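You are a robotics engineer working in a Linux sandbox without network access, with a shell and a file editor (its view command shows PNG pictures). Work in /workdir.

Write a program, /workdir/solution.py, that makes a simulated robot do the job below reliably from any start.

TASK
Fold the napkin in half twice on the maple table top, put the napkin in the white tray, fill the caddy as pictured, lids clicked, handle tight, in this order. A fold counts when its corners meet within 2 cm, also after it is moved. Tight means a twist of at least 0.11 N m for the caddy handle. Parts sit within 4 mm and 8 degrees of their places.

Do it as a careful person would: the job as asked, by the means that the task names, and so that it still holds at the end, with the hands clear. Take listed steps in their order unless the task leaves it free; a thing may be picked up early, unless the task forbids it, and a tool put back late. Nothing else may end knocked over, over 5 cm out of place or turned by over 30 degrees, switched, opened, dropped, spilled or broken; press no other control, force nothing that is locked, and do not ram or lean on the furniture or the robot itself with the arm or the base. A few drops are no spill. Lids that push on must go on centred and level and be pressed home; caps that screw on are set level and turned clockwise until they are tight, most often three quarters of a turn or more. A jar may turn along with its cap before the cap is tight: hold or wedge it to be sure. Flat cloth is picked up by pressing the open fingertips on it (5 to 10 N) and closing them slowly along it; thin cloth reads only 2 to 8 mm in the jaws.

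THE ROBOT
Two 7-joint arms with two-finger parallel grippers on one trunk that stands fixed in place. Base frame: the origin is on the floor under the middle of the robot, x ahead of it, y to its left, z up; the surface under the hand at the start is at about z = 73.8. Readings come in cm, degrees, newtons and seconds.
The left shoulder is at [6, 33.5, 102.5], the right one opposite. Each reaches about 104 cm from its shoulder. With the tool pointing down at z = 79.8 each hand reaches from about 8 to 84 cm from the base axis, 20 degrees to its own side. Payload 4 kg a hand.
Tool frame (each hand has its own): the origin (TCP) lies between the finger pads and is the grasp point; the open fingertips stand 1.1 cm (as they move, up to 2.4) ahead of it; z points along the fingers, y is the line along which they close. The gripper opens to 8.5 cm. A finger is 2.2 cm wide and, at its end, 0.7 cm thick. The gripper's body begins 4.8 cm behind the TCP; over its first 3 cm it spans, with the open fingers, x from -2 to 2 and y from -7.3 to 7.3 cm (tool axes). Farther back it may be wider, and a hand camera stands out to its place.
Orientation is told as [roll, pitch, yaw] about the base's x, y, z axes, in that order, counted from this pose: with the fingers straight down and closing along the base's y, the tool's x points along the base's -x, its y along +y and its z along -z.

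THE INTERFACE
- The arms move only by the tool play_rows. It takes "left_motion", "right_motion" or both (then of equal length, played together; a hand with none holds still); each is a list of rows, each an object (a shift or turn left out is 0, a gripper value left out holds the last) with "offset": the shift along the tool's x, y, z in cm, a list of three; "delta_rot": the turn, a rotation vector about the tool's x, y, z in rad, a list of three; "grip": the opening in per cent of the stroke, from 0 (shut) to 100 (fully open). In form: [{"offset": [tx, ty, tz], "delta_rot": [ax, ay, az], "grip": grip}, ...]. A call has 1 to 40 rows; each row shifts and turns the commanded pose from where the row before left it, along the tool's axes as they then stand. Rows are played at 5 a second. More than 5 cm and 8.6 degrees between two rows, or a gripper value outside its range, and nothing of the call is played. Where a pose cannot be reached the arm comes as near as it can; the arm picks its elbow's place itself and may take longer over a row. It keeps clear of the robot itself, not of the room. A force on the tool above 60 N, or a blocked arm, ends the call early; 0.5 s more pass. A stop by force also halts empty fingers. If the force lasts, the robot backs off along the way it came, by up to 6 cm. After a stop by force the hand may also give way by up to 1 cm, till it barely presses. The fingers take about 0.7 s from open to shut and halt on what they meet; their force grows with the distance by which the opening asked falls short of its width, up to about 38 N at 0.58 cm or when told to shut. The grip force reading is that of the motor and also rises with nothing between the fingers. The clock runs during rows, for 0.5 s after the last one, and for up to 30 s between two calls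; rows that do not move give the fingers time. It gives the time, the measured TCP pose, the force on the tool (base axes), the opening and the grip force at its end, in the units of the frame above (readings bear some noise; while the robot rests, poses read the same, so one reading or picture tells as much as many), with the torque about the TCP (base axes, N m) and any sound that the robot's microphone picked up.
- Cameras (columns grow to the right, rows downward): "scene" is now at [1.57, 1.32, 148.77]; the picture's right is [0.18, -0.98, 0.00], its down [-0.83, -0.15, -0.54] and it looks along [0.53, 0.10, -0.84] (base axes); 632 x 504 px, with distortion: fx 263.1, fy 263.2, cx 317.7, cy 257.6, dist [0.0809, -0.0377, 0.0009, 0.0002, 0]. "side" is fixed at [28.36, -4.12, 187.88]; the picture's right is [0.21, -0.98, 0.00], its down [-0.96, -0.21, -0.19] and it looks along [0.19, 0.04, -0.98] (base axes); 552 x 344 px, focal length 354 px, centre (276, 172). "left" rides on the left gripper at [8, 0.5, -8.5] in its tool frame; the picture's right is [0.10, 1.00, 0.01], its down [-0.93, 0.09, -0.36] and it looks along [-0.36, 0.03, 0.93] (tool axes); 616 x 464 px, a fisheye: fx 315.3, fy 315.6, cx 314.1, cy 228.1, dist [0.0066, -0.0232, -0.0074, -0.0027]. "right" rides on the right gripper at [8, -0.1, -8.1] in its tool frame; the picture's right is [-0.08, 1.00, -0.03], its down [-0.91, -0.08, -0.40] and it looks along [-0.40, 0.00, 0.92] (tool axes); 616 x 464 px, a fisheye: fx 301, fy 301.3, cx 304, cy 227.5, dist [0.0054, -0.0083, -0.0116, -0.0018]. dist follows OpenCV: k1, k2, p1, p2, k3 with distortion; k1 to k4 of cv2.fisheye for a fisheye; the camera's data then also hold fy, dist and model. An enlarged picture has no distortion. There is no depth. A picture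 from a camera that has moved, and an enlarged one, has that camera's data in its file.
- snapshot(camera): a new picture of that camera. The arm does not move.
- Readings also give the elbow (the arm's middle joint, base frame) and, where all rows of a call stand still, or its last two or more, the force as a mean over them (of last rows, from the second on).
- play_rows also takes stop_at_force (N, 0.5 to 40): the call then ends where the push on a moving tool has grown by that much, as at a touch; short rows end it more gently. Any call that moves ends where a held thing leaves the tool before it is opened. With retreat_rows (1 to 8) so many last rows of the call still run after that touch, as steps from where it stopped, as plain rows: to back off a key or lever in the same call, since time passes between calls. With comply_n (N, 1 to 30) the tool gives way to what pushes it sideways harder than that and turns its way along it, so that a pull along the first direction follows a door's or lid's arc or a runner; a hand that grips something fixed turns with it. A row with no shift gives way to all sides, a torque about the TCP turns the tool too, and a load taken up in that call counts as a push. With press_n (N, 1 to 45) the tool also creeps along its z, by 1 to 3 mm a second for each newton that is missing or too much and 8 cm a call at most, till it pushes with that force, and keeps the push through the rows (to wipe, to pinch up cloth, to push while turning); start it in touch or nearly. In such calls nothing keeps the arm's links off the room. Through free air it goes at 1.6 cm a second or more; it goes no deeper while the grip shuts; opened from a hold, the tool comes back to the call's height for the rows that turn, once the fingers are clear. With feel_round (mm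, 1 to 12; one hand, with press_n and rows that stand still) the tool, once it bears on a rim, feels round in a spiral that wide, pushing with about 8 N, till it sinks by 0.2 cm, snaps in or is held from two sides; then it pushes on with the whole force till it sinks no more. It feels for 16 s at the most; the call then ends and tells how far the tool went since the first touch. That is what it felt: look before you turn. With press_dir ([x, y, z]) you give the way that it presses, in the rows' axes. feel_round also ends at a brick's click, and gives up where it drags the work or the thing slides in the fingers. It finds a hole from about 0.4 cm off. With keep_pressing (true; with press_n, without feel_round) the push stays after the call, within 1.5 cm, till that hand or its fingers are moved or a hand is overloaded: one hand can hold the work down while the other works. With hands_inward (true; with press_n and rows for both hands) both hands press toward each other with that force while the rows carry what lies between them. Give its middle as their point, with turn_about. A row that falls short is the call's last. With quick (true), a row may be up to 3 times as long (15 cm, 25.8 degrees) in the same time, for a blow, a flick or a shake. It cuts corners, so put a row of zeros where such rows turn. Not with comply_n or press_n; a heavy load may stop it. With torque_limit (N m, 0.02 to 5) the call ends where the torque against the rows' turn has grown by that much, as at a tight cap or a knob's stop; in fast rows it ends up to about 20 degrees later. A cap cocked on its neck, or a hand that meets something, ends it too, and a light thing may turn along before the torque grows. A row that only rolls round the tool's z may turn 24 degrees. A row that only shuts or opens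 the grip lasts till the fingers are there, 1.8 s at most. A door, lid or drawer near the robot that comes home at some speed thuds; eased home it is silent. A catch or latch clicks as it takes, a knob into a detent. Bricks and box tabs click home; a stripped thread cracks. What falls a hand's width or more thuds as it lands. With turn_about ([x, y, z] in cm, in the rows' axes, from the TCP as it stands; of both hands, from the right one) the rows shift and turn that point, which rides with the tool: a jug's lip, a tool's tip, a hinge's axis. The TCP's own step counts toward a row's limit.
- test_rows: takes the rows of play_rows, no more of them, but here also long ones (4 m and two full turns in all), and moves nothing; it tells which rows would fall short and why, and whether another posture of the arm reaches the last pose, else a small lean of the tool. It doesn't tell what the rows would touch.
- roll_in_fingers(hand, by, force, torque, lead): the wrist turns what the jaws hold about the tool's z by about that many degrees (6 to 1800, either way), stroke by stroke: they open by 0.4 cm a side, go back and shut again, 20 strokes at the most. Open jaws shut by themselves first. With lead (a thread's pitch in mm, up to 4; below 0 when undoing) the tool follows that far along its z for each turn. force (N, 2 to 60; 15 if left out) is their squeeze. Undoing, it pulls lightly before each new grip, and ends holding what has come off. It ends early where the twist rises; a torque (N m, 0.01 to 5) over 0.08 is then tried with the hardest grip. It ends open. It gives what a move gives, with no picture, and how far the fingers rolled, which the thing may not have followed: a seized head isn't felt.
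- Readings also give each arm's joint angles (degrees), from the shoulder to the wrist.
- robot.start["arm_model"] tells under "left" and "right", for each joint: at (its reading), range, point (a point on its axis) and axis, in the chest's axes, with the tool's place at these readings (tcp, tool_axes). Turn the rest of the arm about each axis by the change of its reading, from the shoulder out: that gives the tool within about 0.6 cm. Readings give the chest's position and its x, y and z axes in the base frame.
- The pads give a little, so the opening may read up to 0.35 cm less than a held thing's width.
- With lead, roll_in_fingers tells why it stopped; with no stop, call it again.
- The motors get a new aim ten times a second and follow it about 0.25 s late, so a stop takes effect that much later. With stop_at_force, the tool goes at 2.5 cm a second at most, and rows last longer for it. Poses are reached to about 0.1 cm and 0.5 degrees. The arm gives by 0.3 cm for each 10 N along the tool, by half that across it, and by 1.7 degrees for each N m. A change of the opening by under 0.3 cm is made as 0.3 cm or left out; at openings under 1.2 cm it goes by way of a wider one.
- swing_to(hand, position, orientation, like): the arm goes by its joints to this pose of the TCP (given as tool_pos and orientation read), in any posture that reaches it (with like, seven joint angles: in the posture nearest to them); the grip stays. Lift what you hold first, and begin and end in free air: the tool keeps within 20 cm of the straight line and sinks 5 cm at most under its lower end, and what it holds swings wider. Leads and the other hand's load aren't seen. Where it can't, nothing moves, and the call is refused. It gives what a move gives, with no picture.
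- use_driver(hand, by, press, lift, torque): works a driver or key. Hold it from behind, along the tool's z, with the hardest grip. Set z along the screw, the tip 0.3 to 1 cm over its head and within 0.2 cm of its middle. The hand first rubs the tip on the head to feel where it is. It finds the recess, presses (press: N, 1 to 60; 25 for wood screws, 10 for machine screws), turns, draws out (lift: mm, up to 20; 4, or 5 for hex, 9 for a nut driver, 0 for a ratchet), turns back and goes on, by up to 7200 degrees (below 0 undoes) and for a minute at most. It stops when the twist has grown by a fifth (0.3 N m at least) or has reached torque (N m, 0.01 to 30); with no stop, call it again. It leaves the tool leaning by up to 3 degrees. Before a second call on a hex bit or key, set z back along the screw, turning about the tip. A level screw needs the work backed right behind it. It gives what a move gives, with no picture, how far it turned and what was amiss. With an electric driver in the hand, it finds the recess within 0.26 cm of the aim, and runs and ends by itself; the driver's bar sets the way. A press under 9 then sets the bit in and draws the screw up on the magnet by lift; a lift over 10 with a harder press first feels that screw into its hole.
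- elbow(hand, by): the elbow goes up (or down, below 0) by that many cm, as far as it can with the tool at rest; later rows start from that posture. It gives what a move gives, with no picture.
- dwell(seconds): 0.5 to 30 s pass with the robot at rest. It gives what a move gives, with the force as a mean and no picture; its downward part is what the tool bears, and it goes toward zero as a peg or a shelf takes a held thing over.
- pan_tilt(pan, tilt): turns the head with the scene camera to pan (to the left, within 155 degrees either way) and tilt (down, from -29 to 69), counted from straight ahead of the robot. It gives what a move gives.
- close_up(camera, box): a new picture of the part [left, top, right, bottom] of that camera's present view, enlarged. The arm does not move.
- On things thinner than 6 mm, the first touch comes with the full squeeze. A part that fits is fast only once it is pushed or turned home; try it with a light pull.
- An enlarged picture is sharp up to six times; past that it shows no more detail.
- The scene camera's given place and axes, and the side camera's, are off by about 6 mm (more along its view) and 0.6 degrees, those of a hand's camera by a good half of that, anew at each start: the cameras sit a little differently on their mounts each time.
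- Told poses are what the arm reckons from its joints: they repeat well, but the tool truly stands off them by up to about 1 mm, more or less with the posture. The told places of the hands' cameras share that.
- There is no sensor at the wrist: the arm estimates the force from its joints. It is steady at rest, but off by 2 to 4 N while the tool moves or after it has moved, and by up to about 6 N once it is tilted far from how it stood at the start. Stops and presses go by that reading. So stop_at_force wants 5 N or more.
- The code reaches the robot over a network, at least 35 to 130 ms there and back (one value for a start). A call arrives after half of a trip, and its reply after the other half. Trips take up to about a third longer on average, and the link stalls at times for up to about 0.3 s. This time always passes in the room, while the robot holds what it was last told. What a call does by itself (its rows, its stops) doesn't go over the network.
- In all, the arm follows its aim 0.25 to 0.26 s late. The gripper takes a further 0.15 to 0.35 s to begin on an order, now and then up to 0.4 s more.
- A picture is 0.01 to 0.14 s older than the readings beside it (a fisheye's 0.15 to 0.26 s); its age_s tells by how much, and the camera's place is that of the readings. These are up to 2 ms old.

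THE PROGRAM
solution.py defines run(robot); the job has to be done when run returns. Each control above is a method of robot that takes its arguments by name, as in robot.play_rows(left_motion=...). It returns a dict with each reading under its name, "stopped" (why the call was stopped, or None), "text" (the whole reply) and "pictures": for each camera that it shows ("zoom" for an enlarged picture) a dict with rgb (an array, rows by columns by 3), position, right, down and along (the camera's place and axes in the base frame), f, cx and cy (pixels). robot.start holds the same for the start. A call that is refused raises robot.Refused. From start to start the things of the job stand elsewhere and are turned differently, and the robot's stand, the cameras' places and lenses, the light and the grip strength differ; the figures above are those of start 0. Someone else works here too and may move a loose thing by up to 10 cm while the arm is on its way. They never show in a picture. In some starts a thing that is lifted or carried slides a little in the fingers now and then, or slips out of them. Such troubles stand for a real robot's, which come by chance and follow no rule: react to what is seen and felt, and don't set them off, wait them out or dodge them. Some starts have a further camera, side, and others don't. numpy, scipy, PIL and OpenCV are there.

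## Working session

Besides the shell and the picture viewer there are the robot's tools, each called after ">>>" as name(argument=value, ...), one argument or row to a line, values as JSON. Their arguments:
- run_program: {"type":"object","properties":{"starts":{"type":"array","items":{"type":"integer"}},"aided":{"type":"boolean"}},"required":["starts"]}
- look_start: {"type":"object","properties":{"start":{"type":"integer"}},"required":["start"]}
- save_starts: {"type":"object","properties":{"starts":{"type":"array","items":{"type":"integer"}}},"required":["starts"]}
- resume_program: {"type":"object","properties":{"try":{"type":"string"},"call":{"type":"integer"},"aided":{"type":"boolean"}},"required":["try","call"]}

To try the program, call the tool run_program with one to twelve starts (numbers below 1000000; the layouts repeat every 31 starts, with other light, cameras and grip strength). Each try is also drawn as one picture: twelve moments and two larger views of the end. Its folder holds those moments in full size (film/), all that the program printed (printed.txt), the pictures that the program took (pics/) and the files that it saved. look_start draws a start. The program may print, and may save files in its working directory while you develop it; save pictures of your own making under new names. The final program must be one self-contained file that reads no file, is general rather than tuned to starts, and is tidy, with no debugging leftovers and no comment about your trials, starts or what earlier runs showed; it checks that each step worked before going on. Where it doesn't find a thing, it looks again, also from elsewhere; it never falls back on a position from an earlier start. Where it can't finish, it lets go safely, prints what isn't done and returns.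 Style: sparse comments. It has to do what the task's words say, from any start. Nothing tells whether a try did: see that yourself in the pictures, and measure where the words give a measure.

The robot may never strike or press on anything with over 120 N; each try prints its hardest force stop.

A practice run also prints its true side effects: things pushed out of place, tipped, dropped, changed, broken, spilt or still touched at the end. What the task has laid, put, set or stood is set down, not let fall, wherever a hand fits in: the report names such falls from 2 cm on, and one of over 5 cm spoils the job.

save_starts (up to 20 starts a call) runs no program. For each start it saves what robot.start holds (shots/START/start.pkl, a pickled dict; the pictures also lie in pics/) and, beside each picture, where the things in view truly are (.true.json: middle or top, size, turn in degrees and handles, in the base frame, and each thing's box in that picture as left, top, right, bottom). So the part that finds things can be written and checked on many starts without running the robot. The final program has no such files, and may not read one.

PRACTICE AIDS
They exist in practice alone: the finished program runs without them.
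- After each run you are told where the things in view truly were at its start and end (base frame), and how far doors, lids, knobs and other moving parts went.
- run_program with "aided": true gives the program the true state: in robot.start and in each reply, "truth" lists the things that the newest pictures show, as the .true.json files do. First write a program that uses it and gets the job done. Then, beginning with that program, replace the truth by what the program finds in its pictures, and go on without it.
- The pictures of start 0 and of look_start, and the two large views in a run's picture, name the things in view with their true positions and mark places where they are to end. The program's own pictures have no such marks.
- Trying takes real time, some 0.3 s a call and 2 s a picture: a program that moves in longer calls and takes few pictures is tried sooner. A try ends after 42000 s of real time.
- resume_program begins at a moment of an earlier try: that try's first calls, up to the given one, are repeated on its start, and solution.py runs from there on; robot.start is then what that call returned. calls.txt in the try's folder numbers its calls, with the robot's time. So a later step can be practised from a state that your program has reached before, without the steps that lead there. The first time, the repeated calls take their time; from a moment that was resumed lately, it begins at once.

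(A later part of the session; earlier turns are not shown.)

```bash
cd /workdir && sed -n 1,330p src/i_napkin.py
```

```text
FREE_LENGTH, WHOLE_HEM = 26.4, 30.6
BACK_ARCH = [(18, 8.5), (13, 10.7), (10, 10.7), (7, 9.3), (3.5, 6.5), (0.3, 2.8), (0.3, 0.6), (-0.8, 0.6)]
SCOOP_GAP, STRIP_WIDTH, TRAIL_TURN = 6., 15.7, 85.
RUB = [(0, 0, 1.2), (0.4, 0, 1.8), (-0.4, -0.1, 2.3), (0.4, -0.2, 2.7), (-0.3, -0.1, 2.9), (0, 0.1, 2.9)]
ARCH = [(0.02, 3.8), (0.08, 6.8), (0.17, 9.3), (0.29, 11.2), (0.42, 12.2), (0.55, 12), (0.68, 10.4), (0.81, 7.8), (0.92, 4.8),
        (0.98, 2.6), (1, 1.4)]

Pinch = collections.namedtuple('Pinch', 'xy closing gap force anchored')
Hold = collections.namedtuple('Hold', 'worth pinch inward side', defaults=[0])
Takeup = collections.namedtuple('Takeup', 'cost pinches stances')
Track = collections.namedtuple('Track', 'cost poses lag')
Station = collections.namedtuple('Station', 'xy height yaw span pitch tilt slant')


class Missed(Trouble):
    """A pinch came up empty."""


class Slipped(Trouble):
    """A hand lost the cloth."""


def hand_room(first, second, gaps=(0, 0)):
    """The room between the two hands for each pairing of their poses."""
    a, b = (np.array([pos + hand_balls(gap)[:, :3] @ R.T for *_, pos, R in poses]) for poses, gap in zip((first, second), gaps))
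    radii = hand_balls(0)[:, 3]
    return (np.linalg.norm(a[:, None, :, None] - b[None, :, None], axis=-1) - radii - radii[:, None]).min((2, 3))


def crowding(arms, options, gaps, apart=15):
    """A cost for each pairing of the two arms' stances, for hands or forearms that come too near each other."""
    a, b = (np.array([np.linspace(arm.shoulder, pos - WRIST * R[:, 2], 16) for _, pos, R in stances])
            for arm, stances in zip(arms, options))
    forearms = np.linalg.norm(a[:, None, :, None] - b[None, :, None], axis=-1).min((2, 3))
    return 30 * np.maximum(0, 3 - hand_room(*options, gaps)) + 12 * np.maximum(0, apart - forearms)


def holds_cloth(arm):
    return 0.08 <= arm.gap < 2.5


def closing_rows(arm, pinch):
    """Rows that close the fingers slowly; an anchored pinch leaves the finger on its closing side in place."""
    count = max(1, int(arm.gap / 0.5))
    step = arm.axes.T @ at(way(pinch.closing), 0) * pinch.anchored * arm.gap / 2 / count
    gaps = np.linspace(min(arm.gap, STROKE), 0, count + 1)[1:]
    rows = [{'grip': 100 * gap / STROKE, 'offset': (step * bool(i) + [0.01 * (-1) ** i, 0, 0]).tolist()}
            for i, gap in enumerate([*gaps, 0.])]
    return [{}, *rows, {'grip': 0}]


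def extend(tracks, goals, speed):
    """Add equally many poses to each arm's track, up to its goal."""
    count = max(len(arm.path(*goal, tracks[arm][-1], speed)) for arm, goal in goals.items())
    for arm, goal in goals.items():
        tracks[arm] += arm.path(*goal, tracks[arm][-1], rows=count)


class Draper:
    """Pinches the cloth with one hand or both, carries it and lays it down.

    A station gives the point between the hands, the way they face, their distance, their forward lean,
    how much higher the left one is and what share they keep of the lean with which they pinched.
    """

    def __init__(self, site):
        self.site, self.bot = site, site.bot
        self.held, self.grips, self.leans, self.steady, self.blocked_at = {}, {}, {}, [], []
        self.station = self.stuck = None

    def pinch_stances(self, arm, pinch, spins, goal):
        site = self.site
        yaws, leans = tilted([pinch.closing + 90, pinch.closing - 90], range(-50, 51, 5))
        points = at(pinch.xy, site.table.z) + np.outer(1.1 * np.abs(tool(yaws, leans)[:, 2, 0]), UP)
        stances, stroke = [], at(way(pinch.closing), 0) * pinch.anchored * pinch.gap / 2
        for cost, pos, R in site.stances(arm, points, tip_reach(pinch.gap), yaws, leans, pinch.gap, ['napkin']):
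            roll = np.abs(arm.roll_of(pos, R) + spins - wrap(arm.bearing(goal) - arm.bearing(pos, R))).max()
            overreach = max(0, arm.stretch(pos + stroke, R) - STRETCH + 1)
            stances.append(Stance(cost + 3 * max(0, roll - 135) + 30 * overreach, pos, R))
        return stances

    def plan(self, pinches, goal, spin=0.):
        """The best stances for these hands' pinches. Two hands are to end side by side at the goal, one turned by spin."""
        arms, turns = self.bot.arms, np.array([-45, TRAIL_TURN])
        if all(arm in pinches or arm in self.held for arm in arms):
            left, right = (pinches[arm].xy if arm in pinches else arm.tip[:2] for arm in arms)
            spin, turns = wrap(self.site.table.yaw + 90 - heading(left - right)), np.zeros(1)
        options = [self.pinch_stances(arm, pinches[arm], spin - arm.side * turns, goal) if arm in pinches
                   else [Stance(0, arm.pos, arm.axes)] for arm in arms]
        costs = np.add.outer(*([stance.cost for stance in stances] for stances in options))
        costs += crowding(arms, options, [pinches.get(arm, arm).gap for arm in arms])
        best = np.unravel_index(costs.argmin(), costs.shape)
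        is_first = len(pinches) + len(self.held) == 1
        excess = max(norm(goal - arm.shoulder[:2]) for arm in pinches) - 55 if is_first else abs(spin) - 95
        return Takeup(costs.min() + 2 * max(0, excess), pinches,
                      {arm: stances[i] for arm, stances, i in zip(arms, options, best) if arm in pinches})

    def pleat(self, plan):
        """Press the fingertips on the cloth and close them slowly."""
        site = self.site
        for arm, (_, pos, R) in plan.stances.items():
            aside = 3 * arm.side * site.table.leftward * (len(plan.stances) - 1)
            site.travel(arm, arm.within_reach(pos + at(aside, 9), R), R, plan.pinches[arm].gap)
            arm.raise_elbow()
        for height in (6, 0.5):
            self.bot.move_both({arm: (pos + height * UP, R) for arm, (_, pos, R) in plan.stances.items()}, speed=1.5)
        force = max(pinch.force for pinch in plan.pinches.values())
        for _ in range(5):
            if not self.bot.play({arm: closing_rows(arm, pinch) for arm, pinch in plan.pinches.items()}, press_n=force):
                break

    def pinch(self, plan, facing=None):
        self.pleat(plan)
        self.hold(plan, facing)

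    def hold(self, plan, facing=None):
        log('pinched', round(plan.cost), [(arm.name, self.site.table.local(p.xy).round(1).tolist(), arm.gap) for arm, p in plan.pinches.items()])  # DEV
        if not all(holds_cloth(arm) for arm in plan.stances):
            self.let_go(plan.stances)
            raise Missed('the fingers did not catch the napkin')
        self.steady = list(self.held)
        self.take_station([*self.held, *plan.stances], facing)
        is_hem = np.hypot(self.station.span, self.station.tilt) < NAPKIN + 2
        self.held = {arm: turn(UP, 45 * arm.side * is_hem) @ self.grips[arm] for arm in self.steady}
        self.station, self.leans = self.station._replace(slant=1.), {}
        for arm in plan.stances:
            yaw, lean = yaw_and_lean(arm.axes)
            self.leans[arm] = lean * (len(plan.stances) == 1)
            axes = tool(yaw, lean - self.leans[arm])
            self.held[arm] = turn(UP, -self.station.yaw) @ axes
            self.grips[arm] = turn(UP, -(self.station.yaw + 45 * arm.side if facing is None else facing)) @ axes

    def take_station(self, arms, facing):
        tips = np.array([arm.tip for arm in self.bot.arms if arm in arms]) - self.site.table.z * UP
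        middle, across = tips.mean(0), tips[0] - tips[-1]
        yaw = heading(across) - 90 if len(tips) == 2 else facing
        self.station = Station(middle[:2], middle[2], yaw, norm(across[:2]), 0., across[2], 0.)

    def check_hold(self):
        empty = [arm for arm in self.held if not holds_cloth(arm)]
        if empty:
            log('slipped', [arm.name for arm in empty])  # DEV
            self.let_go(empty)
            raise Slipped('the napkin slipped out of the fingers')

    def pose(self, arm, station):
        """A hand's pose at a station. Hands that are close together lean apart.

        A hand that has to lean forward while it drags stays back by the cloth that wraps round its fingertips.
        """
        site, outward = self.site, arm.side * way(station.yaw + 90)
        xy, posts = station.xy + station.span / 2 * outward, site.posts(['napkin'])
        below = posts[np.linalg.norm(posts[:, :2] - xy, axis=1) < posts[:, 2] + 1.8, 3]
        height = max([station.height + arm.side * station.tilt / 2, *below + 1.2])
        yaw = site.table.yaw if arm in self.steady else station.yaw
        pitches, banks = (np.ravel(v) for v in np.meshgrid(range(-60, 62, 2), range(-40, 41, 5)))
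        swings = Rotation.from_euler('xyz', np.c_[banks, -pitches, np.full(len(banks), yaw)], degrees=True).as_matrix()
        yaws, leans = yaw_and_lean(swings @ self.held[arm])
        leans = leans + station.slant * self.leans.get(arm, 0)
        wrapped = np.maximum(0, pitches) * -station.pitch / 500 * (len(self.held) == 2)
        tips = at(xy, site.level(height)) - np.outer(wrapped, at(way(yaw), 0))
        stances = site.stances(arm, tips, tip_reach(0), yaws, leans, 0, ['napkin'])
        costs = [stance.cost for stance in stances] + 1.5 * np.abs(pitches - station.pitch) + 2.5 * np.abs(banks)
        if len(self.held) == 2:
            costs += 5 * np.maximum(0, np.interp(station.span, [16, 24, 30], [25, 5, -40]) + leans @ outward)
        return stances[costs.argmin()][1:]

    def carry(self, *changes, speed=2.5):
        """Pass through stations, each given by what differs from the one before."""
        poses = {arm: [(arm.pos, arm.axes)] for arm in self.held}
        for change in changes:
            start, end = self.station, self.station._replace(**change)
            end = end._replace(yaw=start.yaw + wrap(end.yaw - start.yaw))
            legs = int(abs(end.yaw - start.yaw) / 15) + 1
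            for share in np.arange(1, legs + 1) / legs:
                self.station = Station(*(a + share * (b - a) for a, b in zip(start, end)))
                extend(poses, {arm: self.pose(arm, self.station) for arm in self.held}, speed)
        if len(poses) == 2:
            self.keep_apart(poses)
        self.follow(poses)

    def keep_apart(self, tracks):
        """If the hands would meet on their way, the one that has held the cloth longer lets go."""
        room = np.diag(hand_room(*tracks.values()))
        if room.min() < min(-1.1, room[0] - 0.5):
            log('hands would meet', room.round(1))  # DEV
            self.let_go(list(tracks)[:1])
            raise Slipped('the hands hold the napkin too close together')

    def follow(self, tracks):
        """Cloth that settles in the fingers can stop a move; it then goes on from where it is."""
        for _ in range(4):
            stopped = self.bot.play({arm: arm.rows(track[1:]) for arm, track in tracks.items()})
            self.check_hold()
            if not stopped or 'blocked' in stopped:
                break
            done = np.argmin(sum(np.array([norm(pos - arm.pos) for pos, _ in track]) for arm, track in tracks.items()))
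            rest, tracks = tracks, {arm: [(arm.pos, arm.axes)] for arm in tracks}
            extend(tracks, {arm: track[done] for arm, track in rest.items()}, 2)
            tracks = {arm: track + rest[arm][done + 1:] for arm, track in tracks.items()}
        log('carried', [(arm.name, round(norm(arm.pos - t[-1][0]), 1), round(angle_between(arm.axes, t[-1][1]))) for arm, t in tracks.items()]) if any(norm(arm.pos - t[-1][0]) > 1.5 for arm, t in tracks.items()) else 0  # DEV
        amiss = {arm: max(norm(arm.pos - track[-1][0]), angle_between(arm.axes, track[-1][1]) / 9) for arm, track in tracks.items()}
        if max(amiss.values()) > 5:
            self.take_station(self.held, self.station.yaw)
            self.stuck = max(tracks, key=lambda arm: angle_between(arm.axes, tracks[arm][-1][1]) + 3 * amiss[arm])
            raise Trouble('the arms cannot carry the napkin that way')

    def stretch(self, most):
        """Draw the left hand away until the resting right hand feels the cloth pull."""
        left, right = self.bot.arms
        apart, rest = unit(left.tip - right.tip), right.force
        for _ in range(10):
            pull, left_over = (right.force - rest) @ apart, most - norm(left.tip - right.tip)
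            if pull > 0.6 or left_over < 0.2:
                break
            if left_over > 3:
                left.shift(apart * left_over, speed=0.3, stop_at_force=5)
            else:
                left.shift(apart * 0.3)
        log('stretched %.1f -> %.1f pull %.1f' % (self.station.span, norm(left.tip - right.tip), pull), _)  # DEV
        if pull > 2:
            left.shift(apart * (1 - pull) / 12)
        self.station = self.station._replace(xy=(left.tip + right.tip)[:2] / 2, span=norm((left.tip - right.tip)[:2]))

    def shake(self):
        """Swing the hanging cloth from side to side, which throws open its turned edges."""
        swings = 8 * np.sin(np.arange(1, 17) * np.pi / 2)
        path = np.outer([*swings, 0, 0, 0], at(self.site.table.leftward, 0))
        self.bot.play({arm: arm.rows([(arm.pos + step, arm.axes) for step in path]) for arm in self.held}, quick=True)
        self.check_hold()

    def hang(self, side, length, depth=-5):
        """Lift the cloth and let it hang down before the table's front edge.

        A single hand turns the face that it has pinched toward the robot, so that this face comes to lie uppermost again.
        """
        table, start = self.site.table, self.station
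        yaw = table.yaw - TRAIL_TURN * sum(arm.side for arm in self.held)
        low = max(start.height, 4 + abs(start.tilt) / 2)
        swung = bool(self.steady) * 0.6 * wrap(table.yaw - start.yaw)
        self.carry(dict(height=low, span=max(0, start.span - 0.3)), speed=1)
        apart = np.hypot(start.span, start.tilt)
        span = min(NAPKIN, max(self.station.span, min(24, apart - 1), apart - 4))
        near = table.spot(10, side)
        self.carry(dict(height=max(low, length / 2), yaw=start.yaw + swung, xy=0.6 * start.xy + 0.4 * near, tilt=0.7 * start.tilt,
                        pitch=0, slant=0.5 * start.slant),
                   dict(height=length, yaw=yaw, xy=near, tilt=0, span=span, slant=0),
                   dict(height=length + 1, xy=table.spot(depth, side)))

    def drag_in(self, side, depth, height=4.5):
        """Draw the hanging cloth over the table's edge, which keeps its end from folding under."""
        table = self.site.table
        self.carry(dict(xy=table.spot(-5, side), height=height + 0.5))
        self.carry(dict(xy=table.spot(0, side), height=height, pitch=-10),
                   dict(xy=table.spot(6, side), height=height + 1, pitch=-25),
                   dict(xy=table.spot(depth, side), height=height, pitch=-30), speed=1.5)

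    def drop_hem(self):
        """Loosen the grip, then open the outer fingers only, so that the hem falls over the table's edge."""
        bot, inward, gaps = self.bot, at(self.site.table.inward, 0), np.linspace(2, 4, 3)
        self.held = {}
        bot.play({arm: [{'grip': 16}] for arm in bot.arms})
        bot.play({arm: arm.rows([(arm.pos - inward * (gap - 1) / 2, arm.axes) for gap in gaps], gaps) for arm in bot.arms})
        bot.move_both({arm: (arm.within_reach(arm.pos + 8 * UP, arm.axes), None) for arm in bot.arms}, speed=2)

    def let_go(self, arms, ahead=0.):
        arms = list(arms)
        self.held = {arm: axes for arm, axes in self.held.items() if arm not in arms}
        self.bot.play({arm: [{'grip': min(100, 35 + 12 * arm.gap)}, {}] for arm in arms})
        for step, speed in ((at(ahead * way(self.station.yaw if ahead else 0), 2), 1), (8 * UP, 2.5)):
            self.bot.move_both({arm: (arm.within_reach(arm.pos + step, arm.axes), None) for arm in arms}, speed=speed)
        self.site.park(*arms)
        if self.held:
            self.take_station(self.held, self.station.yaw)
        self.steady = []

    def unwind(self, side):
        """Keep the cloth in one hand only, and bring that arm into a fresh posture above the table."""
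        site = self.site
        if len(self.held) == 2:
            self.let_go([self.stuck or self.bot.right])
        for arm in self.held:
            point, facing = at(site.table.spot(8, side), site.level(40)), site.table.yaw - TRAIL_TURN * arm.side
            site.unwind(arm, point, tool(arm.bearing(point) + 180))
            self.take_station([arm], facing)
            self.held[arm], self.steady = tool(yaw_and_lean(arm.axes)[0] - facing), []

    def lay_down(self):
        with contextlib.suppress(Trouble):
            self.carry(dict(height=1.5), speed=1.5)
        if self.held:
            self.let_go(self.held, ahead=2.5)

    def slide(self, middle, spread, stops):
        """Press the open fingertips on the folded cloth and slide it through these places and turns."""
        site, options = self.site, []
        yaws, leans = tilted([spread + 90, spread - 90], range(-30, 31, 5))
        for arm in self.bot.arms:
            legs = [site.stances(arm, at(xy, site.level(0.9)), tip_reach(SCOOP_GAP), yaws + spin,
                                 leans @ turn(UP, -spin)[:2, :2], SCOOP_GAP, ['napkin']) for xy, spin in [(middle, 0), *stops]]
            for stances in zip(*legs):
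                rolls = [arm.roll_of(pos, R) for _, pos, R in stances]
                options.append((sum(stance.cost for stance in stances) + 300 * (np.abs(np.diff(rolls)).max() > 180), arm, stances))
        cost, arm, ((_, pos, R), *stances) = min(options, key=lambda option: option[0])
        log('slide', arm.name, round(cost))  # DEV
        site.park(arm.other)
        site.travel(arm, arm.within_reach(pos + 5 * UP, R), R, SCOOP_GAP)
        arm.move(pos, R, speed=1)
        tracks = {arm: [(pos, R)]}
        for stance in stances:
            extend(tracks, {arm: stance[1:]}, 0.8)
        arm.play([{}] * 7 + arm.rows(tracks[arm]) + [{}] * 2, press_n=8)
        arm.move(arm.within_reach(arm.pos + 6 * UP, arm.axes), speed=1.5)


class Overhang:
    """Corners of the folded napkin that hang over the table's edge, where a hand can take them all by their faces.

    Places on the cloth are told from these corners: along the hem that runs by the table's edge, and across it.
    """

    def __init__(self, draper, arm, corner, facing):
        self.draper, self.site, self.bot = draper, draper.site, draper.bot
        self.arm, self.corner, self.yaw = arm, corner, facing - 90 * arm.side
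        self.frame = np.array([way(self.yaw), way(facing)])

    def stance(self):
        """The pose that has the lower finger beneath the corners."""
```

```bash
cd /workdir && sed -n 330,700p src/i_napkin.py
```

```text
        """The pose that has the lower finger beneath the corners."""
        arm, table = self.arm, self.site.table
        start = self.corner + self.BITE * self.frame[0]
        spot = start - self.frame[1] * (table.local(start)[0] + 1.8) / (self.frame[1] @ table.inward)
        splay, lean, roll = np.array(list(itertools.product(range(5, 31, 5), range(50, 76, 5), range(-20, 31, 10)))).T
        headings = table.yaw + arm.side * (splay - 90)
        yaws, leans = headings - arm.side * (90 + roll), (way(headings) * lean).T
        points = at(spot, table.z - 3.1) + arm.side * SCOOP_GAP / 2 * tool(yaws, leans)[..., 1]
        stances = self.site.stances(arm, points, tip_reach(SCOOP_GAP), yaws, leans, SCOOP_GAP, ['napkin'], way(headings).T * 58)
        starts = np.array([self.run_up(pos, R) for _, pos, R in stances])
        room = self.site.clearance(starts, tool(yaws, leans), SCOOP_GAP, ['napkin'])
        crouch = np.array([[CROUCH - arm.stretch(p + 4 * UP, R) for p in (pos, start)] for (_, pos, R), start in zip(stances, starts)])
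        costs = [stance.cost for stance in stances] + np.maximum(0, crouch) @ (80, 30)
        costs += 0.3 * (splay + np.abs(roll)) + 80 * np.maximum(0, 0.5 - room) + 20 * np.maximum(0, STAND_FRONT + 7 - starts[:, 0])
        return stances[costs.argmin()]._replace(cost=costs.min())

    @staticmethod
    def run_up(pos, R):
        return pos - at(6 * unit(R[:2, 2]), 0)

    def footprint(self):
        return self.corner + list(itertools.product(np.linspace(0, self.LENGTH, 17), range(0, 17, 2))) @ self.frame

    def cost(self):
        cramp = max(0, 2.5 - self.site.room_at(self.footprint(), ['napkin']).min())
        return self.stance().cost + 25 * cramp + 15 * sum(max(0, 5 - norm(self.corner - xy)) for xy in self.draper.blocked_at)

    def claims(self):
        """The room that the hand and the cloth need here, as balls."""
        (_, pos, R), hand = self.stance(), hand_balls(SCOOP_GAP)
        return np.vstack([np.c_[origin + hand[:, :3] @ R.T, hand[:, 3] + 1] for origin in (pos, self.run_up(pos, R))]
                         + [(*xy, self.site.table.z, 2.) for xy in self.footprint()])

    def reach_beneath(self, pos, R):
        arm, site, before = self.arm, self.site, self.run_up(pos, R)
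        poses = site.route(arm, before + 4.5 * UP, R, SCOOP_GAP)
        arm.play(arm.rows(poses[:len(poses) // 2 + 1], SCOOP_GAP))
        arm.raise_elbow()
        site.travel(arm, before + 4.5 * UP, R, SCOOP_GAP)
        arm.move(before, R, speed=2, settle=2)
        if all(arm.move(pos, R, speed=1, stop_at_force=force) for force in (10, 15, 20)) or norm(arm.pos - pos) > 0.8:
            arm.move(before, R, speed=1)
            arm.move(before + 4.5 * UP, R)
            raise Trouble('the hand met something on its way beneath the corners')

    def take(self):
        """Lift the corners on the lower finger, rubbing along the hem so that they flatten on it, and close."""
        arm, site = self.arm, self.site
        _, pos, R = self.stance()
        try:
            self.reach_beneath(pos, R)
        except Trouble:
            self.draper.blocked_at.append(self.corner)
            raise
        track = {arm: [(pos, R)]}
        for ahead, inward, up in RUB:
            extend(track, {arm: (pos + at(ahead * self.frame[0] + inward * site.table.inward, up), R)}, 0.6)
        arm.play(arm.rows(track[arm]))
        corners(site, 'beneath')  # DEV
        gaps = np.linspace(SCOOP_GAP, 0, 9)
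        poses = [(arm.pos - R @ [0, arm.side * (SCOOP_GAP - gap) / 2, tip_reach(gap) - tip_reach(SCOOP_GAP)], R) for gap in gaps]
        arm.play(arm.rows(poses, [*gaps[1:], 0]) + [{'grip': 0}])
        corners(site, 'taken %.1f,%.1f,%.1f:' % (*site.table.local(arm.tip), arm.tip[2] - site.table.z))  # DEV
        if not self.THICKNESS < arm.gap < 2.5:
            self.release([arm])
            raise Missed('the fingers did not catch all of the overhanging corners')
        arm.shift(1.2 * UP, speed=0.6)

    def release(self, arms, forward=np.zeros(3)):
        """Draw the fingers off the cloth's end, which then falls forward."""
        self.draper.held = {}
        self.bot.play({arm: [{'grip': min(100, 15 + 12 * arm.gap)}] for arm in arms})
        steps = {arm: forward * max(0, 2.8 + 4 * arm.axes[:, 2] @ forward) - 4 * arm.axes[:, 2] for arm in arms}
        tracks = {arm: arm.path(arm.within_reach(arm.pos + step, arm.axes), rows=6) for arm, step in steps.items()}
        self.bot.play({arm: arm.rows(track, np.linspace(2, 4.5, 6)) for arm, track in tracks.items()})
        self.bot.move_both({arm: (arm.within_reach(arm.pos + 6 * UP, arm.axes), None) for arm in arms})


class Turner(Overhang):
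    """Turns the overhanging end of the once folded napkin over onto the other end."""

    LENGTH, THICKNESS, SKEW, OVERHANG, BITE = NAPKIN, 0.175, 9., 2.9, 2.3
    LEAN, DRIFT, CORNER_DROP, CREASE_DROP = 50., (-0.8, 0.95), (-3.2, -0.4), (-2.4, STRIP_WIDTH - 1.6)

    def side_hems(self):
        """Where the side hems pass while the first fold is made."""
        return self.corner + list(itertools.product((0, NAPKIN), range(0, 31, 2))) @ np.array([self.frame[0], self.site.table.inward])

    def cost(self):
        ends = {self.arm: (NAPKIN - 3, 1), self.arm.other: (NAPKIN - 4, STRIP_WIDTH)}
        far = sum(max(0, norm(self.corner + end @ self.frame - arm.shoulder[:2]) - 66) for arm, end in ends.items())
        tight = max(0, 2 - self.site.room_at(self.side_hems(), ['napkin', 'tray', 'caddy']).min())
        pinch, goal = self.crease_hold()
        hold = min(stance.cost for stance in self.draper.pinch_stances(self.arm.other, pinch, np.zeros(1), goal))
        far += max(0, norm(goal - self.arm.other.shoulder[:2]) - 55)
        return super().cost() + hold + 2 * far + 40 * tight

    def claims(self):
        return np.vstack([super().claims()] + [(*xy, self.site.table.z, 2.) for xy in self.side_hems()])

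    def crease_hold(self):
        pinch = Pinch(self.corner + (1.75, STRIP_WIDTH - 0.8) @ self.frame, self.yaw, 4.7, 10, True)
        return pinch, pinch.xy + 26 * self.frame[0]

    def carry(self, goals):
        """Move both hands' fingertips over an arch to their goals, leaning back more and more."""
        site, arms = self.site, self.bot.arms
        tracks = {arm: [(arm.pos, arm.axes)] for arm in arms}
        tweaks = np.array(list(itertools.product(range(-15, 16, 5), repeat=2)))
        for share, height in ARCH:
            options, costs = [], []
            for arm in arms:
                yaw, lean = yaw_and_lean(arm.axes)
                tip = at(arm.tip[:2] + share * (goals[arm] - arm.tip[:2]), site.level(height))
                yaws = np.full(len(tweaks), yaw + min(1, 2 * share) * wrap(self.yaw + 90 - yaw, 180))
                lean = lean + share * (((-40, 15) if arm is self.arm else (-self.LEAN, 0)) @ self.frame - lean)
                leans = yaw_and_lean(tracks[arm][-1][1])[1] + tweaks
                options.append(site.stances(arm, tip, tip_reach(0), yaws, leans, 3 * share, ['napkin'], lean))
                costs.append([stance.cost for stance in options[-1]])
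            costs = np.add.outer(*costs) + crowding(arms, options, (0, 0), 0)
            best = np.unravel_index(costs.argmin(), costs.shape)
            extend(tracks, {arm: stances[i][1:] for arm, stances, i in zip(arms, options, best)}, 1.8)
        log('arc', round(costs.min()), [(self.frame @ yaw_and_lean(t[-1][1])[1]).round().tolist() for t in tracks.values()])  # DEV
        self.draper.follow(tracks)

    def outer_corners(self, near):
        """The two points of the outline that stand out most near the far corner; plies that lie apart leave a notch between."""
        spots = self.site.cloth.spots
        spots = spots[np.linalg.norm(spots - near, axis=1).argsort()[:1000]]
        ends = spots[(spots @ self.frame.T @ way(np.array([-21, -79, -50]))).argmax(0)]
        notch = np.linalg.norm(spots[:, None] - np.linspace(*ends[:2], 9), axis=2).min(0).max()
        return ends[:2] if notch > 0.15 else ends[[2, 2]]

    def turn_over(self, target):
        """Gives where the corners lay that are now covered."""
        arm, other, target = self.arm, self.arm.other, target + self.DRIFT @ self.frame
        self.take()
        bites = {arm: np.add(self.CORNER_DROP, (0, (arm.tip[:2] - self.corner) @ self.frame[1])), other: self.CREASE_DROP}
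        arm.shift(at(1.1 * self.frame[1], 0))
        try:
            pinch, goal = self.crease_hold()
            self.draper.pleat(self.draper.plan({other: pinch}, goal))
            self.draper.held = dict.fromkeys(self.bot.arms, TOOL_DOWN)
            self.draper.check_hold()
            self.site.look_at_cloth(target + (-6, 6) @ self.frame, 13)
            log('pull'); snapshot(self.site)  # DEV
            lower = self.outer_corners(target)
            if norm(lower.mean(0) - target) < 2:
                target = lower.mean(0)
            with contextlib.suppress(Trouble):
                self.carry({hand: target + bite @ self.frame for hand, bite in bites.items()})
            corners(self.site, 'over')  # DEV
        finally:
            self.release([hand for hand in self.bot.arms if hand.gap < 2.5])
        return lower - lower.mean(0) + target


class Tower(Overhang):
    """Tows the twice folded napkin by its four corners over the rim into the tray.

    It follows like a trailer whose axle lies a little behind its middle.
    """

    LENGTH, THICKNESS, SKEW, OVERHANG, BITE = NAPKIN / 2, 0.255, 25., 3.7, 2.8
    MIDDLE, AXLE = 11.3, 16.

    def bends(self, first, last, way_in):
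        """The corners' places and headings along two arcs of these radii and the line that joins them, or None."""
        facing = self.yaw - 135
        hubs = self.corner - spun((self.AXLE, first), facing), self.site.tray.xy - spun((self.AXLE - self.MIDDLE, last), way_in)
        slant = (last - first) / norm(hubs[1] - hubs[0])
        if abs(slant) > 1:
            return None
        straight = facing - (facing - heading(hubs[1] - hubs[0]) - np.degrees(np.arcsin(slant))) % 360
        yaws = np.linspace(facing, straight, 9), np.linspace(straight, straight - (straight - way_in) % np.copysign(360, last), 9)
        arcs = [hub + spun((self.AXLE, radius), arc).T for hub, radius, arc in zip(hubs, (first, last), yaws)]
        spots = np.vstack(arcs)
        walked = np.r_[0, np.cumsum(np.linalg.norm(np.diff(spots, axis=0), axis=1))]
        steps = np.linspace(0, walked[-1], int(walked[-1] / 2))
        return np.array([np.interp(steps, walked, values) for values in (*spots.T, np.hstack(yaws))]).T

    def outlines(self, poses):
        """Points round the napkin at each pose; the first four lie on its leading edges."""
        offsets = self.MIDDLE * np.array([(-1, 1), (-1, -1), (-0.6, 0.6), (-0.6, -0.6), (-1.5, 0.5), (-1.5, -0.5), (-2, 0), (0, 0)])
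        return np.stack([poses[:, :2] + spun(offset, poses[:, 2]).T for offset in offsets], 1)

    def snags(self, poses):
        """A cost for edges that would tuck under: they may meet nothing but the tray, and that only after the corners."""
        site, outlines = self.site, self.outlines(poses)
        outside = np.cumsum(site.in_tray(poses[:, :2], -0.5)) == 0
        room = min(site.room_at(outlines, ['napkin', 'tray']).min(), site.room_at(outlines[outside, :4], ['napkin']).min(initial=9))
        overhang = -site.table.local(outlines)[..., 0].min()
        return 40 * max(0, 1.5 - room) + 4 * max(0, 4 - room) + 8 * max(0, overhang - 4)

    def landing(self, grip, pose):
        """The cost of holding the corners at a pose, and how far the hand then best lags behind their turn."""
        (yaw, lean), options = yaw_and_lean(grip), []
        tip = at(pose[:2] - 3 * way(pose[2]), self.site.level(1.8))
        for lag in range(0, 91, 30):
            spin = pose[2] - self.yaw + 135 + lag
            leans = np.outer(np.arange(-35, 46, 10), way(heading(lean) + spin))
            stance = self.site.stance(self.arm, tip, tip_reach(0), np.full(len(leans), yaw + spin), leans, 3., ['napkin'], leans[-1])
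            options.append((stance.cost + 0.5 * lag, lag))
        return min(options)

    def track(self):
        tracks, grip = [], self.stance().axes
        for way_in in self.site.tray.yaw + np.arange(45, 360, 90):
            strain, lag = self.landing(grip, at(self.site.tray.xy + self.MIDDLE * way(way_in), way_in))
            for first, last in itertools.product((1, 4, 8), (-22, -14, 14, 22)):
                poses = self.bends(first, last, way_in)
                if poses is not None:
                    effort = 1.5 * len(poses) + 0.2 * np.abs(np.diff(poses[:, 2])).sum() + 10 / first + 200 / abs(last)
                    tracks.append(Track(strain + effort + self.snags(poses), poses, lag))
        return min(tracks, key=lambda track: track.cost)

    def cost(self):
        return super().cost() + self.track.cost

    def claims(self):
        return np.vstack([super().claims()] + [(*xy, self.site.table.z, 2.) for xy in np.vstack(self.outlines(self.track.poses))])

    def tow(self):
        arm, draper, (_, poses, lag) = self.arm, self.draper, self.track
        self.take()
        yaw, lean = yaw_and_lean(arm.axes)
        draper.take_station([arm], heading(-lean))
        draper.station = draper.station._replace(pitch=-norm(lean))
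        draper.held, draper.steady = {arm: tool(yaw - draper.station.yaw)}, []
        spins = poses[:, 2] - poses[0, 2]
        spots = poses[:, :2] + spun(arm.tip[:2] - self.corner, spins).T
        raised = np.minimum(1, np.cumsum(self.site.in_tray(spots, 7.)) / 2)
        yaws = draper.station.yaw + spins + lag * np.cumsum(raised) / raised.sum()
        log('track', round(_), lag, self.site.table.local(spots[[0, len(spots) // 2, -1]]).round().tolist(), spins[[len(spots) // 2, -1]].round())  # DEV
        try:
            self.pursue(spots, yaws, 15 * raised - 60, np.r_[raised[:-2], 0.6, 0.2])
        finally:
            self.release([arm], at(way(poses[-1, 2]), 0))

    def pursue(self, spots, yaws, pitches, raised):
        """Pass along the track and watch the tray. If it moves, follow it, and higher, in case the cloth has caught its rim."""
        site, tray, done, rise = self.site, self.site.tray, 0, 2.7
        for _ in range(16):
            stations = [dict(xy=xy, yaw=yaw, pitch=pitch, height=1.3 + rise * up)
                        for xy, yaw, pitch, up in zip(spots, yaws, pitches, raised)]
            self.draper.carry(*stations[done:done + 3], speed=1.2)
            done += 3
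            site.look_at_tray()
            if norm(site.tray.xy - tray.xy) > 1.5:
                log('tray moved', site.tray.xy - tray.xy, done, len(spots))  # DEV
                spots, tray, rise = spots + site.tray.xy - tray.xy, site.tray, min(rise + 2, 7)
                done = min(np.linalg.norm(spots - self.arm.tip[:2], axis=1).argmin() + 2, len(spots) - 1)
            if done >= len(spots):
                break


class Folder:
    """Spreads the napkin, folds it twice and lays it in the tray."""

    def __init__(self, picker):
        self.picker, self.site, self.draper = picker, picker.site, Draper(picker.site)
        self.hidden, self.moved = self.site.cloth.spots[::40], set()
        self.misses, self.merits, self.hems_taken, self.slant = [], dict.fromkeys(self.site.bot.arms, 0), 0, 0
        self.folds, self.foldings, self.place, self.corners_toward, self.corner_spread = 0, 0, None, 0., 0.
        self.claims = self.claim_room()

    def lane(self):
        """How far from the table's end the spread napkin best fits between the caddy and the tray."""
        site, table = self.site, self.site.table
        posts = site.posts(['napkin', *site.parts])
        depth, side = table.local(posts).T
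        middles = np.arange(table.local(site.caddy.xy)[1], table.local(site.tray.xy)[1], 0.5)
        overlap = np.maximum(0, NAPKIN / 2 + 2.5 + posts[:, 2] - np.abs(side - middles[:, None]))
        weights = np.interp(depth, [14, 19, 32, 38], [7, 1, 0.6, 0])
        return middles[np.argmin((overlap * weights).max(1) - 0.001 * middles)]

    def intrusion(self, name, spots, claims):
        """How far a part at each of these spots reaches into the lane or into claimed room."""
        kind, (depth, side) = KINDS[name[0]], self.site.table.local(spots).T
        aside = np.linalg.norm(np.array(spots)[:, None, :2] - claims[:, :2], axis=2) - kind.radius
        apart = np.hypot(np.maximum(0, aside), np.maximum(0, claims[:, 2] - self.site.level(kind.height)))
        return np.maximum((claims[:, 3] - apart).max(1), np.minimum(side - self.lane() + NAPKIN / 2 + 4, 40 - depth))

    def strays(self, claims):
        """The parts that lie in the way."""
        return [name for name, part in self.site.parts.items() if self.intrusion(name, part_posts(name, part), claims).max() > 0]

    def claim_room(self):
        """The room for taking up overhanging corners, where that is easy and few parts have to make way."""
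        cleared = copy.copy(self.site)
        cleared.parts = {}
        return np.vstack([self.place_for(kind, Draper(cleared), lambda place: 12 * len(self.strays(place.claims()))).claims()
                          for kind in (Turner, Tower)])

    def put_aside(self, name):
        def wanted(spots):
            margin = 2.5 if name[0] == 'shaker' else 1
            return -20 * np.maximum(0, self.intrusion(name, spots, self.claims) + margin) - 0.05 * self.site.table.local(spots)[:, 1]

        self.moved.add(name)
        self.picker.move(name, *self.picker.free_spot(name, wanted))

    def effort(self, name):
        """How hard a part is to grip; a low one with cloth close round it may be half covered."""
        part, cloth = self.site.parts[name], self.site.cloth
        around = np.sum(np.linalg.norm(cloth.spots - part.xy, axis=1) < 3.5) * cloth.cell ** 2
        return min(grip.cost for grip in self.picker.grips(name, part)) + 15 * around * (name[0] != 'shaker')

    def clear_lane(self):
        """Move the parts aside that can be gripped; true when none is left in the way or hidden."""
        if self.picker.name:
            self.picker.recover()
        while self.moved:
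            with contextlib.suppress(Trouble):
                name = self.moved.pop()
                if not self.site.state_of(name):
                    self.picker.search(name)
        if len(self.site.parts) == 2 * len(WELLS) + 1:
            self.hidden = self.hidden[:0]
        for _ in range(12):
            costs = {name: self.effort(name) for name in self.strays(self.claims)}
            log('strays', {title(n): round(c) for n, c in costs.items()}) if costs else 0  # DEV
            if not costs or min(costs.values()) > 70:
                break
            try:
                self.picker.persist(self.put_aside, min(costs, key=costs.get), tries=2)
            except Trouble:
                self.picker.recover()
                return False
        log('parts', len(self.site.parts), len(self.hidden)) if len(self.site.parts) < 9 else 0  # DEV
        return not self.strays(self.claims) and len(self.hidden) < 8

    def is_free(self, spots):
        site = self.site
        by_rim = site.in_tray(spots, 0.) & ~site.in_tray(spots, -5.)
        return (site.room_at(spots, ['napkin']) > 0.8) & ~by_rim & (site.table.local(spots)[:, 0] > 2.4)

    def tips(self):
        """Pinches across the cloth's outermost points, the thinnest being worth the most."""
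        cloth, tips = self.site.cloth, []
        spots = cloth.footprint()[::5]
        free = spots[self.is_free(spots)]
        for end in free[np.unique(np.argmax(free @ way(np.arange(0, 360, 15)), axis=0))] if len(free) else []:
            xy = free[np.linalg.norm(free - end, axis=1) < 5.5].mean(0)
            area = 5 * cloth.cell ** 2 * np.sum(np.linalg.norm(spots - end, axis=1) < 6)
            if all(norm(xy - other.pinch.xy) > 1 for other in tips):
                tips.append(Hold(35 - area, Pinch(xy, heading(end - xy) + 90, 5.4, 14, False), heading(xy - end)))
        return tips

    def hem_holds(self):
        border = self.site.cloth.border
        plainness = ndimage.minimum_filter1d(border.plainness, 3, mode='wrap')
        return [Hold(30 * plain - 5, Pinch(xy + 0.85 * way(yaw + 90), yaw, 5.6, 14, False), yaw + 90)
                for xy, yaw, plain in zip(border.xy, border.yaw, plainness) if plain > 0.55]

    def corner_hold(self, corner, edge, slant=0):
        """A pinch on one of a corner's hems, far enough from the corner to leave that uncreased."""
        border, toward, side = self.site.cloth.border, corner.yaw + 90 * edge, 2 * edge - 1
        xy = corner.xy + spun((5.6, -0.85 * side), toward) - 2.35 * way(toward + side * slant)
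        plainness = border.plainness[np.linalg.norm(border.xy - xy - 0.5 * way(toward), axis=1).argmin()]
        return Hold(20 + 60 * plainness - slant, Pinch(xy, toward + side * slant, 4.7, 14, True), corner.yaw + 45, side)

    def ply_holds(self):
        """Light pinches well inside the cloth, which take its upper ply alone and so undo a fold."""
        spots = self.site.cloth.inner_spots()
        return [Hold(150 if self.folds else -100, Pinch(spots[np.argmax(spots @ way(yaw))], yaw + 45, 4.5, 7, False), yaw + 180)
                for yaw in self.site.table.yaw + np.array([135, -135])]

    def holds(self, arm):
        """Where a hand pinches next: best at a corner next to the one that is held, else at the cloth's trailing end.
```

```bash
cd /workdir && cat dev/t3.py dev/t12.py; sed -n 90,200p dev/devlib.py; grep -v '^  #' runs/156_start247/log.txt | cut -c1-200 | sed -n 1,140p | grep -n "track\|slide\|PRINT\|step\|taken" | head -60
```

```text
@guarded
def run(bot):
    P['cap']=2200
    site=Site(bot)
    site.explore(); site.feel_table(); site.calibrate(); check(site); snapshot(site)
    p=Picker(site); A=Assembly(p); F=Folder(p); log('lane',F.lane())
    try: F.fold_away(); log('NAPKIN DONE',SPY.now)
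    except Trouble as t: log('NAPKIN FAILED',t); return
    keep(bot.zoom('scene',at(site.tray.xy,site.table.z),17))
    try: A.build()
    finally: verdict(site); keep(bot.zoom('scene',at(site.caddy.xy,site.table.z+3),12))
# release of the second fold, from the moment when both hands hold
@guarded
def run(bot):
    params(at=('148_start131',14),high=0,sweep=0,first=0)
    site=Site(bot); run_,tag=P['at']; restore(site,f'/workdir/runs/{run_}/state_{tag}.pkl'); SHOTS[0]=tag+1
    o=[o for o in pickle.load(open('/workdir/dev/f8.pkl','rb')) if o['name']==run_.replace('_start','/') and o['tags'][1]==tag][0]
    arm=bot.left if o['side']>0 else bot.right; corner,target=o['hem'][::o['side']]
    D=Draper(site); T=Turner(D,arm,corner,o['yaw']); D.held=dict.fromkeys(bot.arms,TOOL_DOWN); D.take_station(bot.arms,0)
    target=target+T.DRIFT@T.frame; site.look_at_cloth(target+(-6,6)@T.frame,13); target=T.outer_corners(target).mean(0)
    a,b=T.CORNER_DROP,T.CREASE_DROP
    if P['high']:
        ARCH[:]=[(0.02,3.8),(0.09,6.8),(0.19,9.3),(0.32,11.2),(0.47,12.2),(0.61,12),(0.75,10.4),(0.89,7.8),(1,5.2)]
        target=o['hem'][::o['side']][1]; a,b=(-6.6,0.2),(-5.1,14.7)
    bites={arm:np.add(a,(0,(arm.tip[:2]-corner)@T.frame[1]-1.1)),arm.other:b}
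    _p=bot.play
    def play(m,**k):
        n=max(map(len,m.values())); step=n if n>12 else 2
        for i in range(0,n,step):
            r=_p({a:rows[i:i+step] for a,rows in m.items()},**k)
            keep(bot.zoom('scene',at(target+(-4,8)@T.frame,site.level(3)),11))
        return r
    keep(bot.zoom('scene',(arm.tip+arm.other.tip)/2,11))
    bot.play=play
    T.carry({h:target+v@T.frame for h,v in bites.items()}); corners(site,'over')
    T.release(list(bot.arms))
    bot.play=_p; site.park(); site.look_at_cloth(target+(-8,8)@T.frame,13); snapshot(site); keep(site.cloth.view)
        D=np.linalg.norm(cs[:,None]-cs,axis=2)
        log('NAP',SHOTS[0],'call',SPY.n,n['lies_open'],*((' '.join('%.1f,%.1f,%.1f'%(*tb.local(p),p[2]-tb.z) for p in cs),'near',np.sort(D,1)[:,1].round(1),'spread %.1f'%D.max()) if np.sort(D,1)[:,1].max()<6 else ()))
    cv2.imwrite(f'pics/9{SHOTS[0]:02d}.png',im[:,:,::-1]); checkpoint(site,SHOTS[0]); dump(site,SHOTS[0]); SHOTS[0]+=1
def dump(site,tag):
    d=dict(site.cloth.view.__dict__); d['rgb']=cv2.imencode('.jpg',d['rgb'],[cv2.IMWRITE_JPEG_QUALITY,98,cv2.IMWRITE_JPEG_SAMPLING_FACTOR,cv2.IMWRITE_JPEG_SAMPLING_FACTOR_444])[1]
    pickle.dump((d,SPY.truth.get('napkin')),open(f'view_{tag}.pkl','wb'))
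def resumed(bot,run,tag):
    site=Site(bot); restore(site,f'/workdir/runs/{run}/state_{tag}.pkl'); site.survey(); SHOTS[0]=10*(tag//10+1)
    F=Folder(Picker(site))
    for f in pickle.load(open(f'/workdir/runs/{run}/state_{tag}.pkl','rb')).get('F',[]):
        F.foldings=1; F.folds,F.corners_toward=f[0],f[2]; F.place=f[1] and Turner(F.draper,getattr(bot,f[1][0]),*f[1][1:])
    return site,F
def hanging(site,tag='HANG',arms=None):
    if not SPY.truth: return
    b=site.bot; tb=site.table; m=np.mean([a.tip for a in arms or b.arms],0); keep(b.zoom('scene',m-7*UP,16))
    log(tag,' '.join('%.1f,%.1f,%.1f'%(*(tb.local(p)-tb.local(m)),p[2]-m[2]) for p in np.array(SPY.truth['napkin']['own_corners'])))

import json
P={}
def params(**d):
    q=json.load(open('/workdir/dev/queue.json')); P.update(d)
    if q: P.update(q[0]); log('PARAMS',q[0]); json.dump(q[1:],open('/workdir/dev/queue.json','w'))
KEPT=[0]
def keep(view,flip=False):
    cv2.imwrite(f'pics/k{KEPT[0]:02d}.png',view.rgb[::-1,::-1,::-1] if flip else view.rgb[:,:,::-1]); KEPT[0]+=1
def lag(site):
    if not P.get('lag'): return
    b=site.bot; b.wait(0.5); c=np.array(SPY.truth['napkin']['own_corners']); log(' lag',np.linalg.norm(c-b.right.tip,axis=1).round(1),b.left.gap,b.right.gap)
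def lag2(site,tag=''):
    b=site.bot; b.wait(0.5); c=site.table.local(np.array(SPY.truth['napkin']['own_corners']))
    log(' ',tag,'len %.1f lag %.1f %.1f across %.1f %.1f s %.1f %.1f mid %.1f'%(c[0,1]-c[1,1],c[3,1]-c[0,1],c[1,1]-c[2,1],c[3,0]-c[0,0],c[2,0]-c[1,0],c[0,0],c[1,0],c[:,1].mean()-site.table.local(b.right.tip)[1]),b.left.gap,b.right.gap)
def ridge(site):
    if SPY.truth: keep(site.bot.zoom('scene',(site.bot.left.tip+site.bot.right.tip)/2,14))
def corners(site,tag=''):
    if not SPY.truth: return
    site.bot.look('scene'); tb=site.table
    log(' ',tag,' '.join('%.1f,%.1f,%.1f'%(*tb.local(p),p[2]-tb.z) for p in np.array(SPY.truth['napkin']['own_corners'])),'g',site.bot.left.gap,site.bot.right.gap,'call',SPY.n)
def verdict(site):
    if not SPY.truth: return
    site.park(); site.bot.look('scene'); T=SPY.truth; c=T['sprinkle caddy']; z=T['maple table top']['top'][2]; c0=[t for t in SPY.start['truth'] if t['name']=='sprinkle caddy'][0]
    f=lambda n,xy:'%.2f/%.1f'%(norm(np.array(T[n]['centre'][:2])-xy),T[n]['centre'][2]-z) if n in T else '?'
    yaw=site.caddy.yaw+wrap(c['yaw']-site.caddy.yaw,90); w=lambda k:np.array(c['centre'][:2])+spun(WELLS[k],yaw)
    log('END caddy %.1f %d'%(norm(np.subtract(c['centre'],c0['centre'])),wrap(c['yaw']-c0['yaw'])),'H',f('caddy handle',c['centre'][:2]),'S',*[f(k+' sprinkle shaker',w(k)) for k in WELLS],'L',*[f(k+' shaker lid',w(k)) for k in WELLS])
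def corner_zoom(site):
    return
    if not SPY.truth: return
    c=np.array(SPY.truth['napkin']['own_corners']); v=site.bot.zoom('scene',c.mean(0),5); keep(v)
    d=dict(v.__dict__); d['rgb']=cv2.imencode('.png',d['rgb'])[1]; pickle.dump((d,c),open(f'corner_{SHOTS[0]-1}.pkl','wb'))
def in_hand(site,arm):
    if not SPY.truth: return
    c=np.array(SPY.truth['napkin']['own_corners']); y,l=yaw_and_lean(arm.axes)
    if norm(c.mean(0)-arm.tip)<5: log('  inhand',' '.join('%.1f,%.1f,%.1f'%tuple(p) for p in (c-arm.tip)@arm.axes),'spread %.1f'%np.linalg.norm(c[:,None]-c,axis=2).max(),'yaw %d lean %d h %.1f g %.2f'%(y,norm(l),arm.tip[2]-site.table.z,arm.gap))
36:slide left 12
39:slide left 2
42:slide left 3
45:slide left 3
49:  taken -1.6,32.4,0.3: -2.1,30.1,1.6 2.3,61.0,-0.0 2.7,61.6,0.3 -1.8,30.6,1.4 g 5.99 0.19 call 199
61:slide left 2
65:  taken -1.6,31.6,0.3: -2.5,29.4,1.6 2.6,60.4,-0.0 3.1,60.9,0.4 -1.9,29.7,1.4 g 5.99 0.19 call 238
91:slide left 3
99:slide left 3
103:PRINT 387 the napkin slipped out of the fingers; looking again
129:slide left 3
140:slide left 14
```

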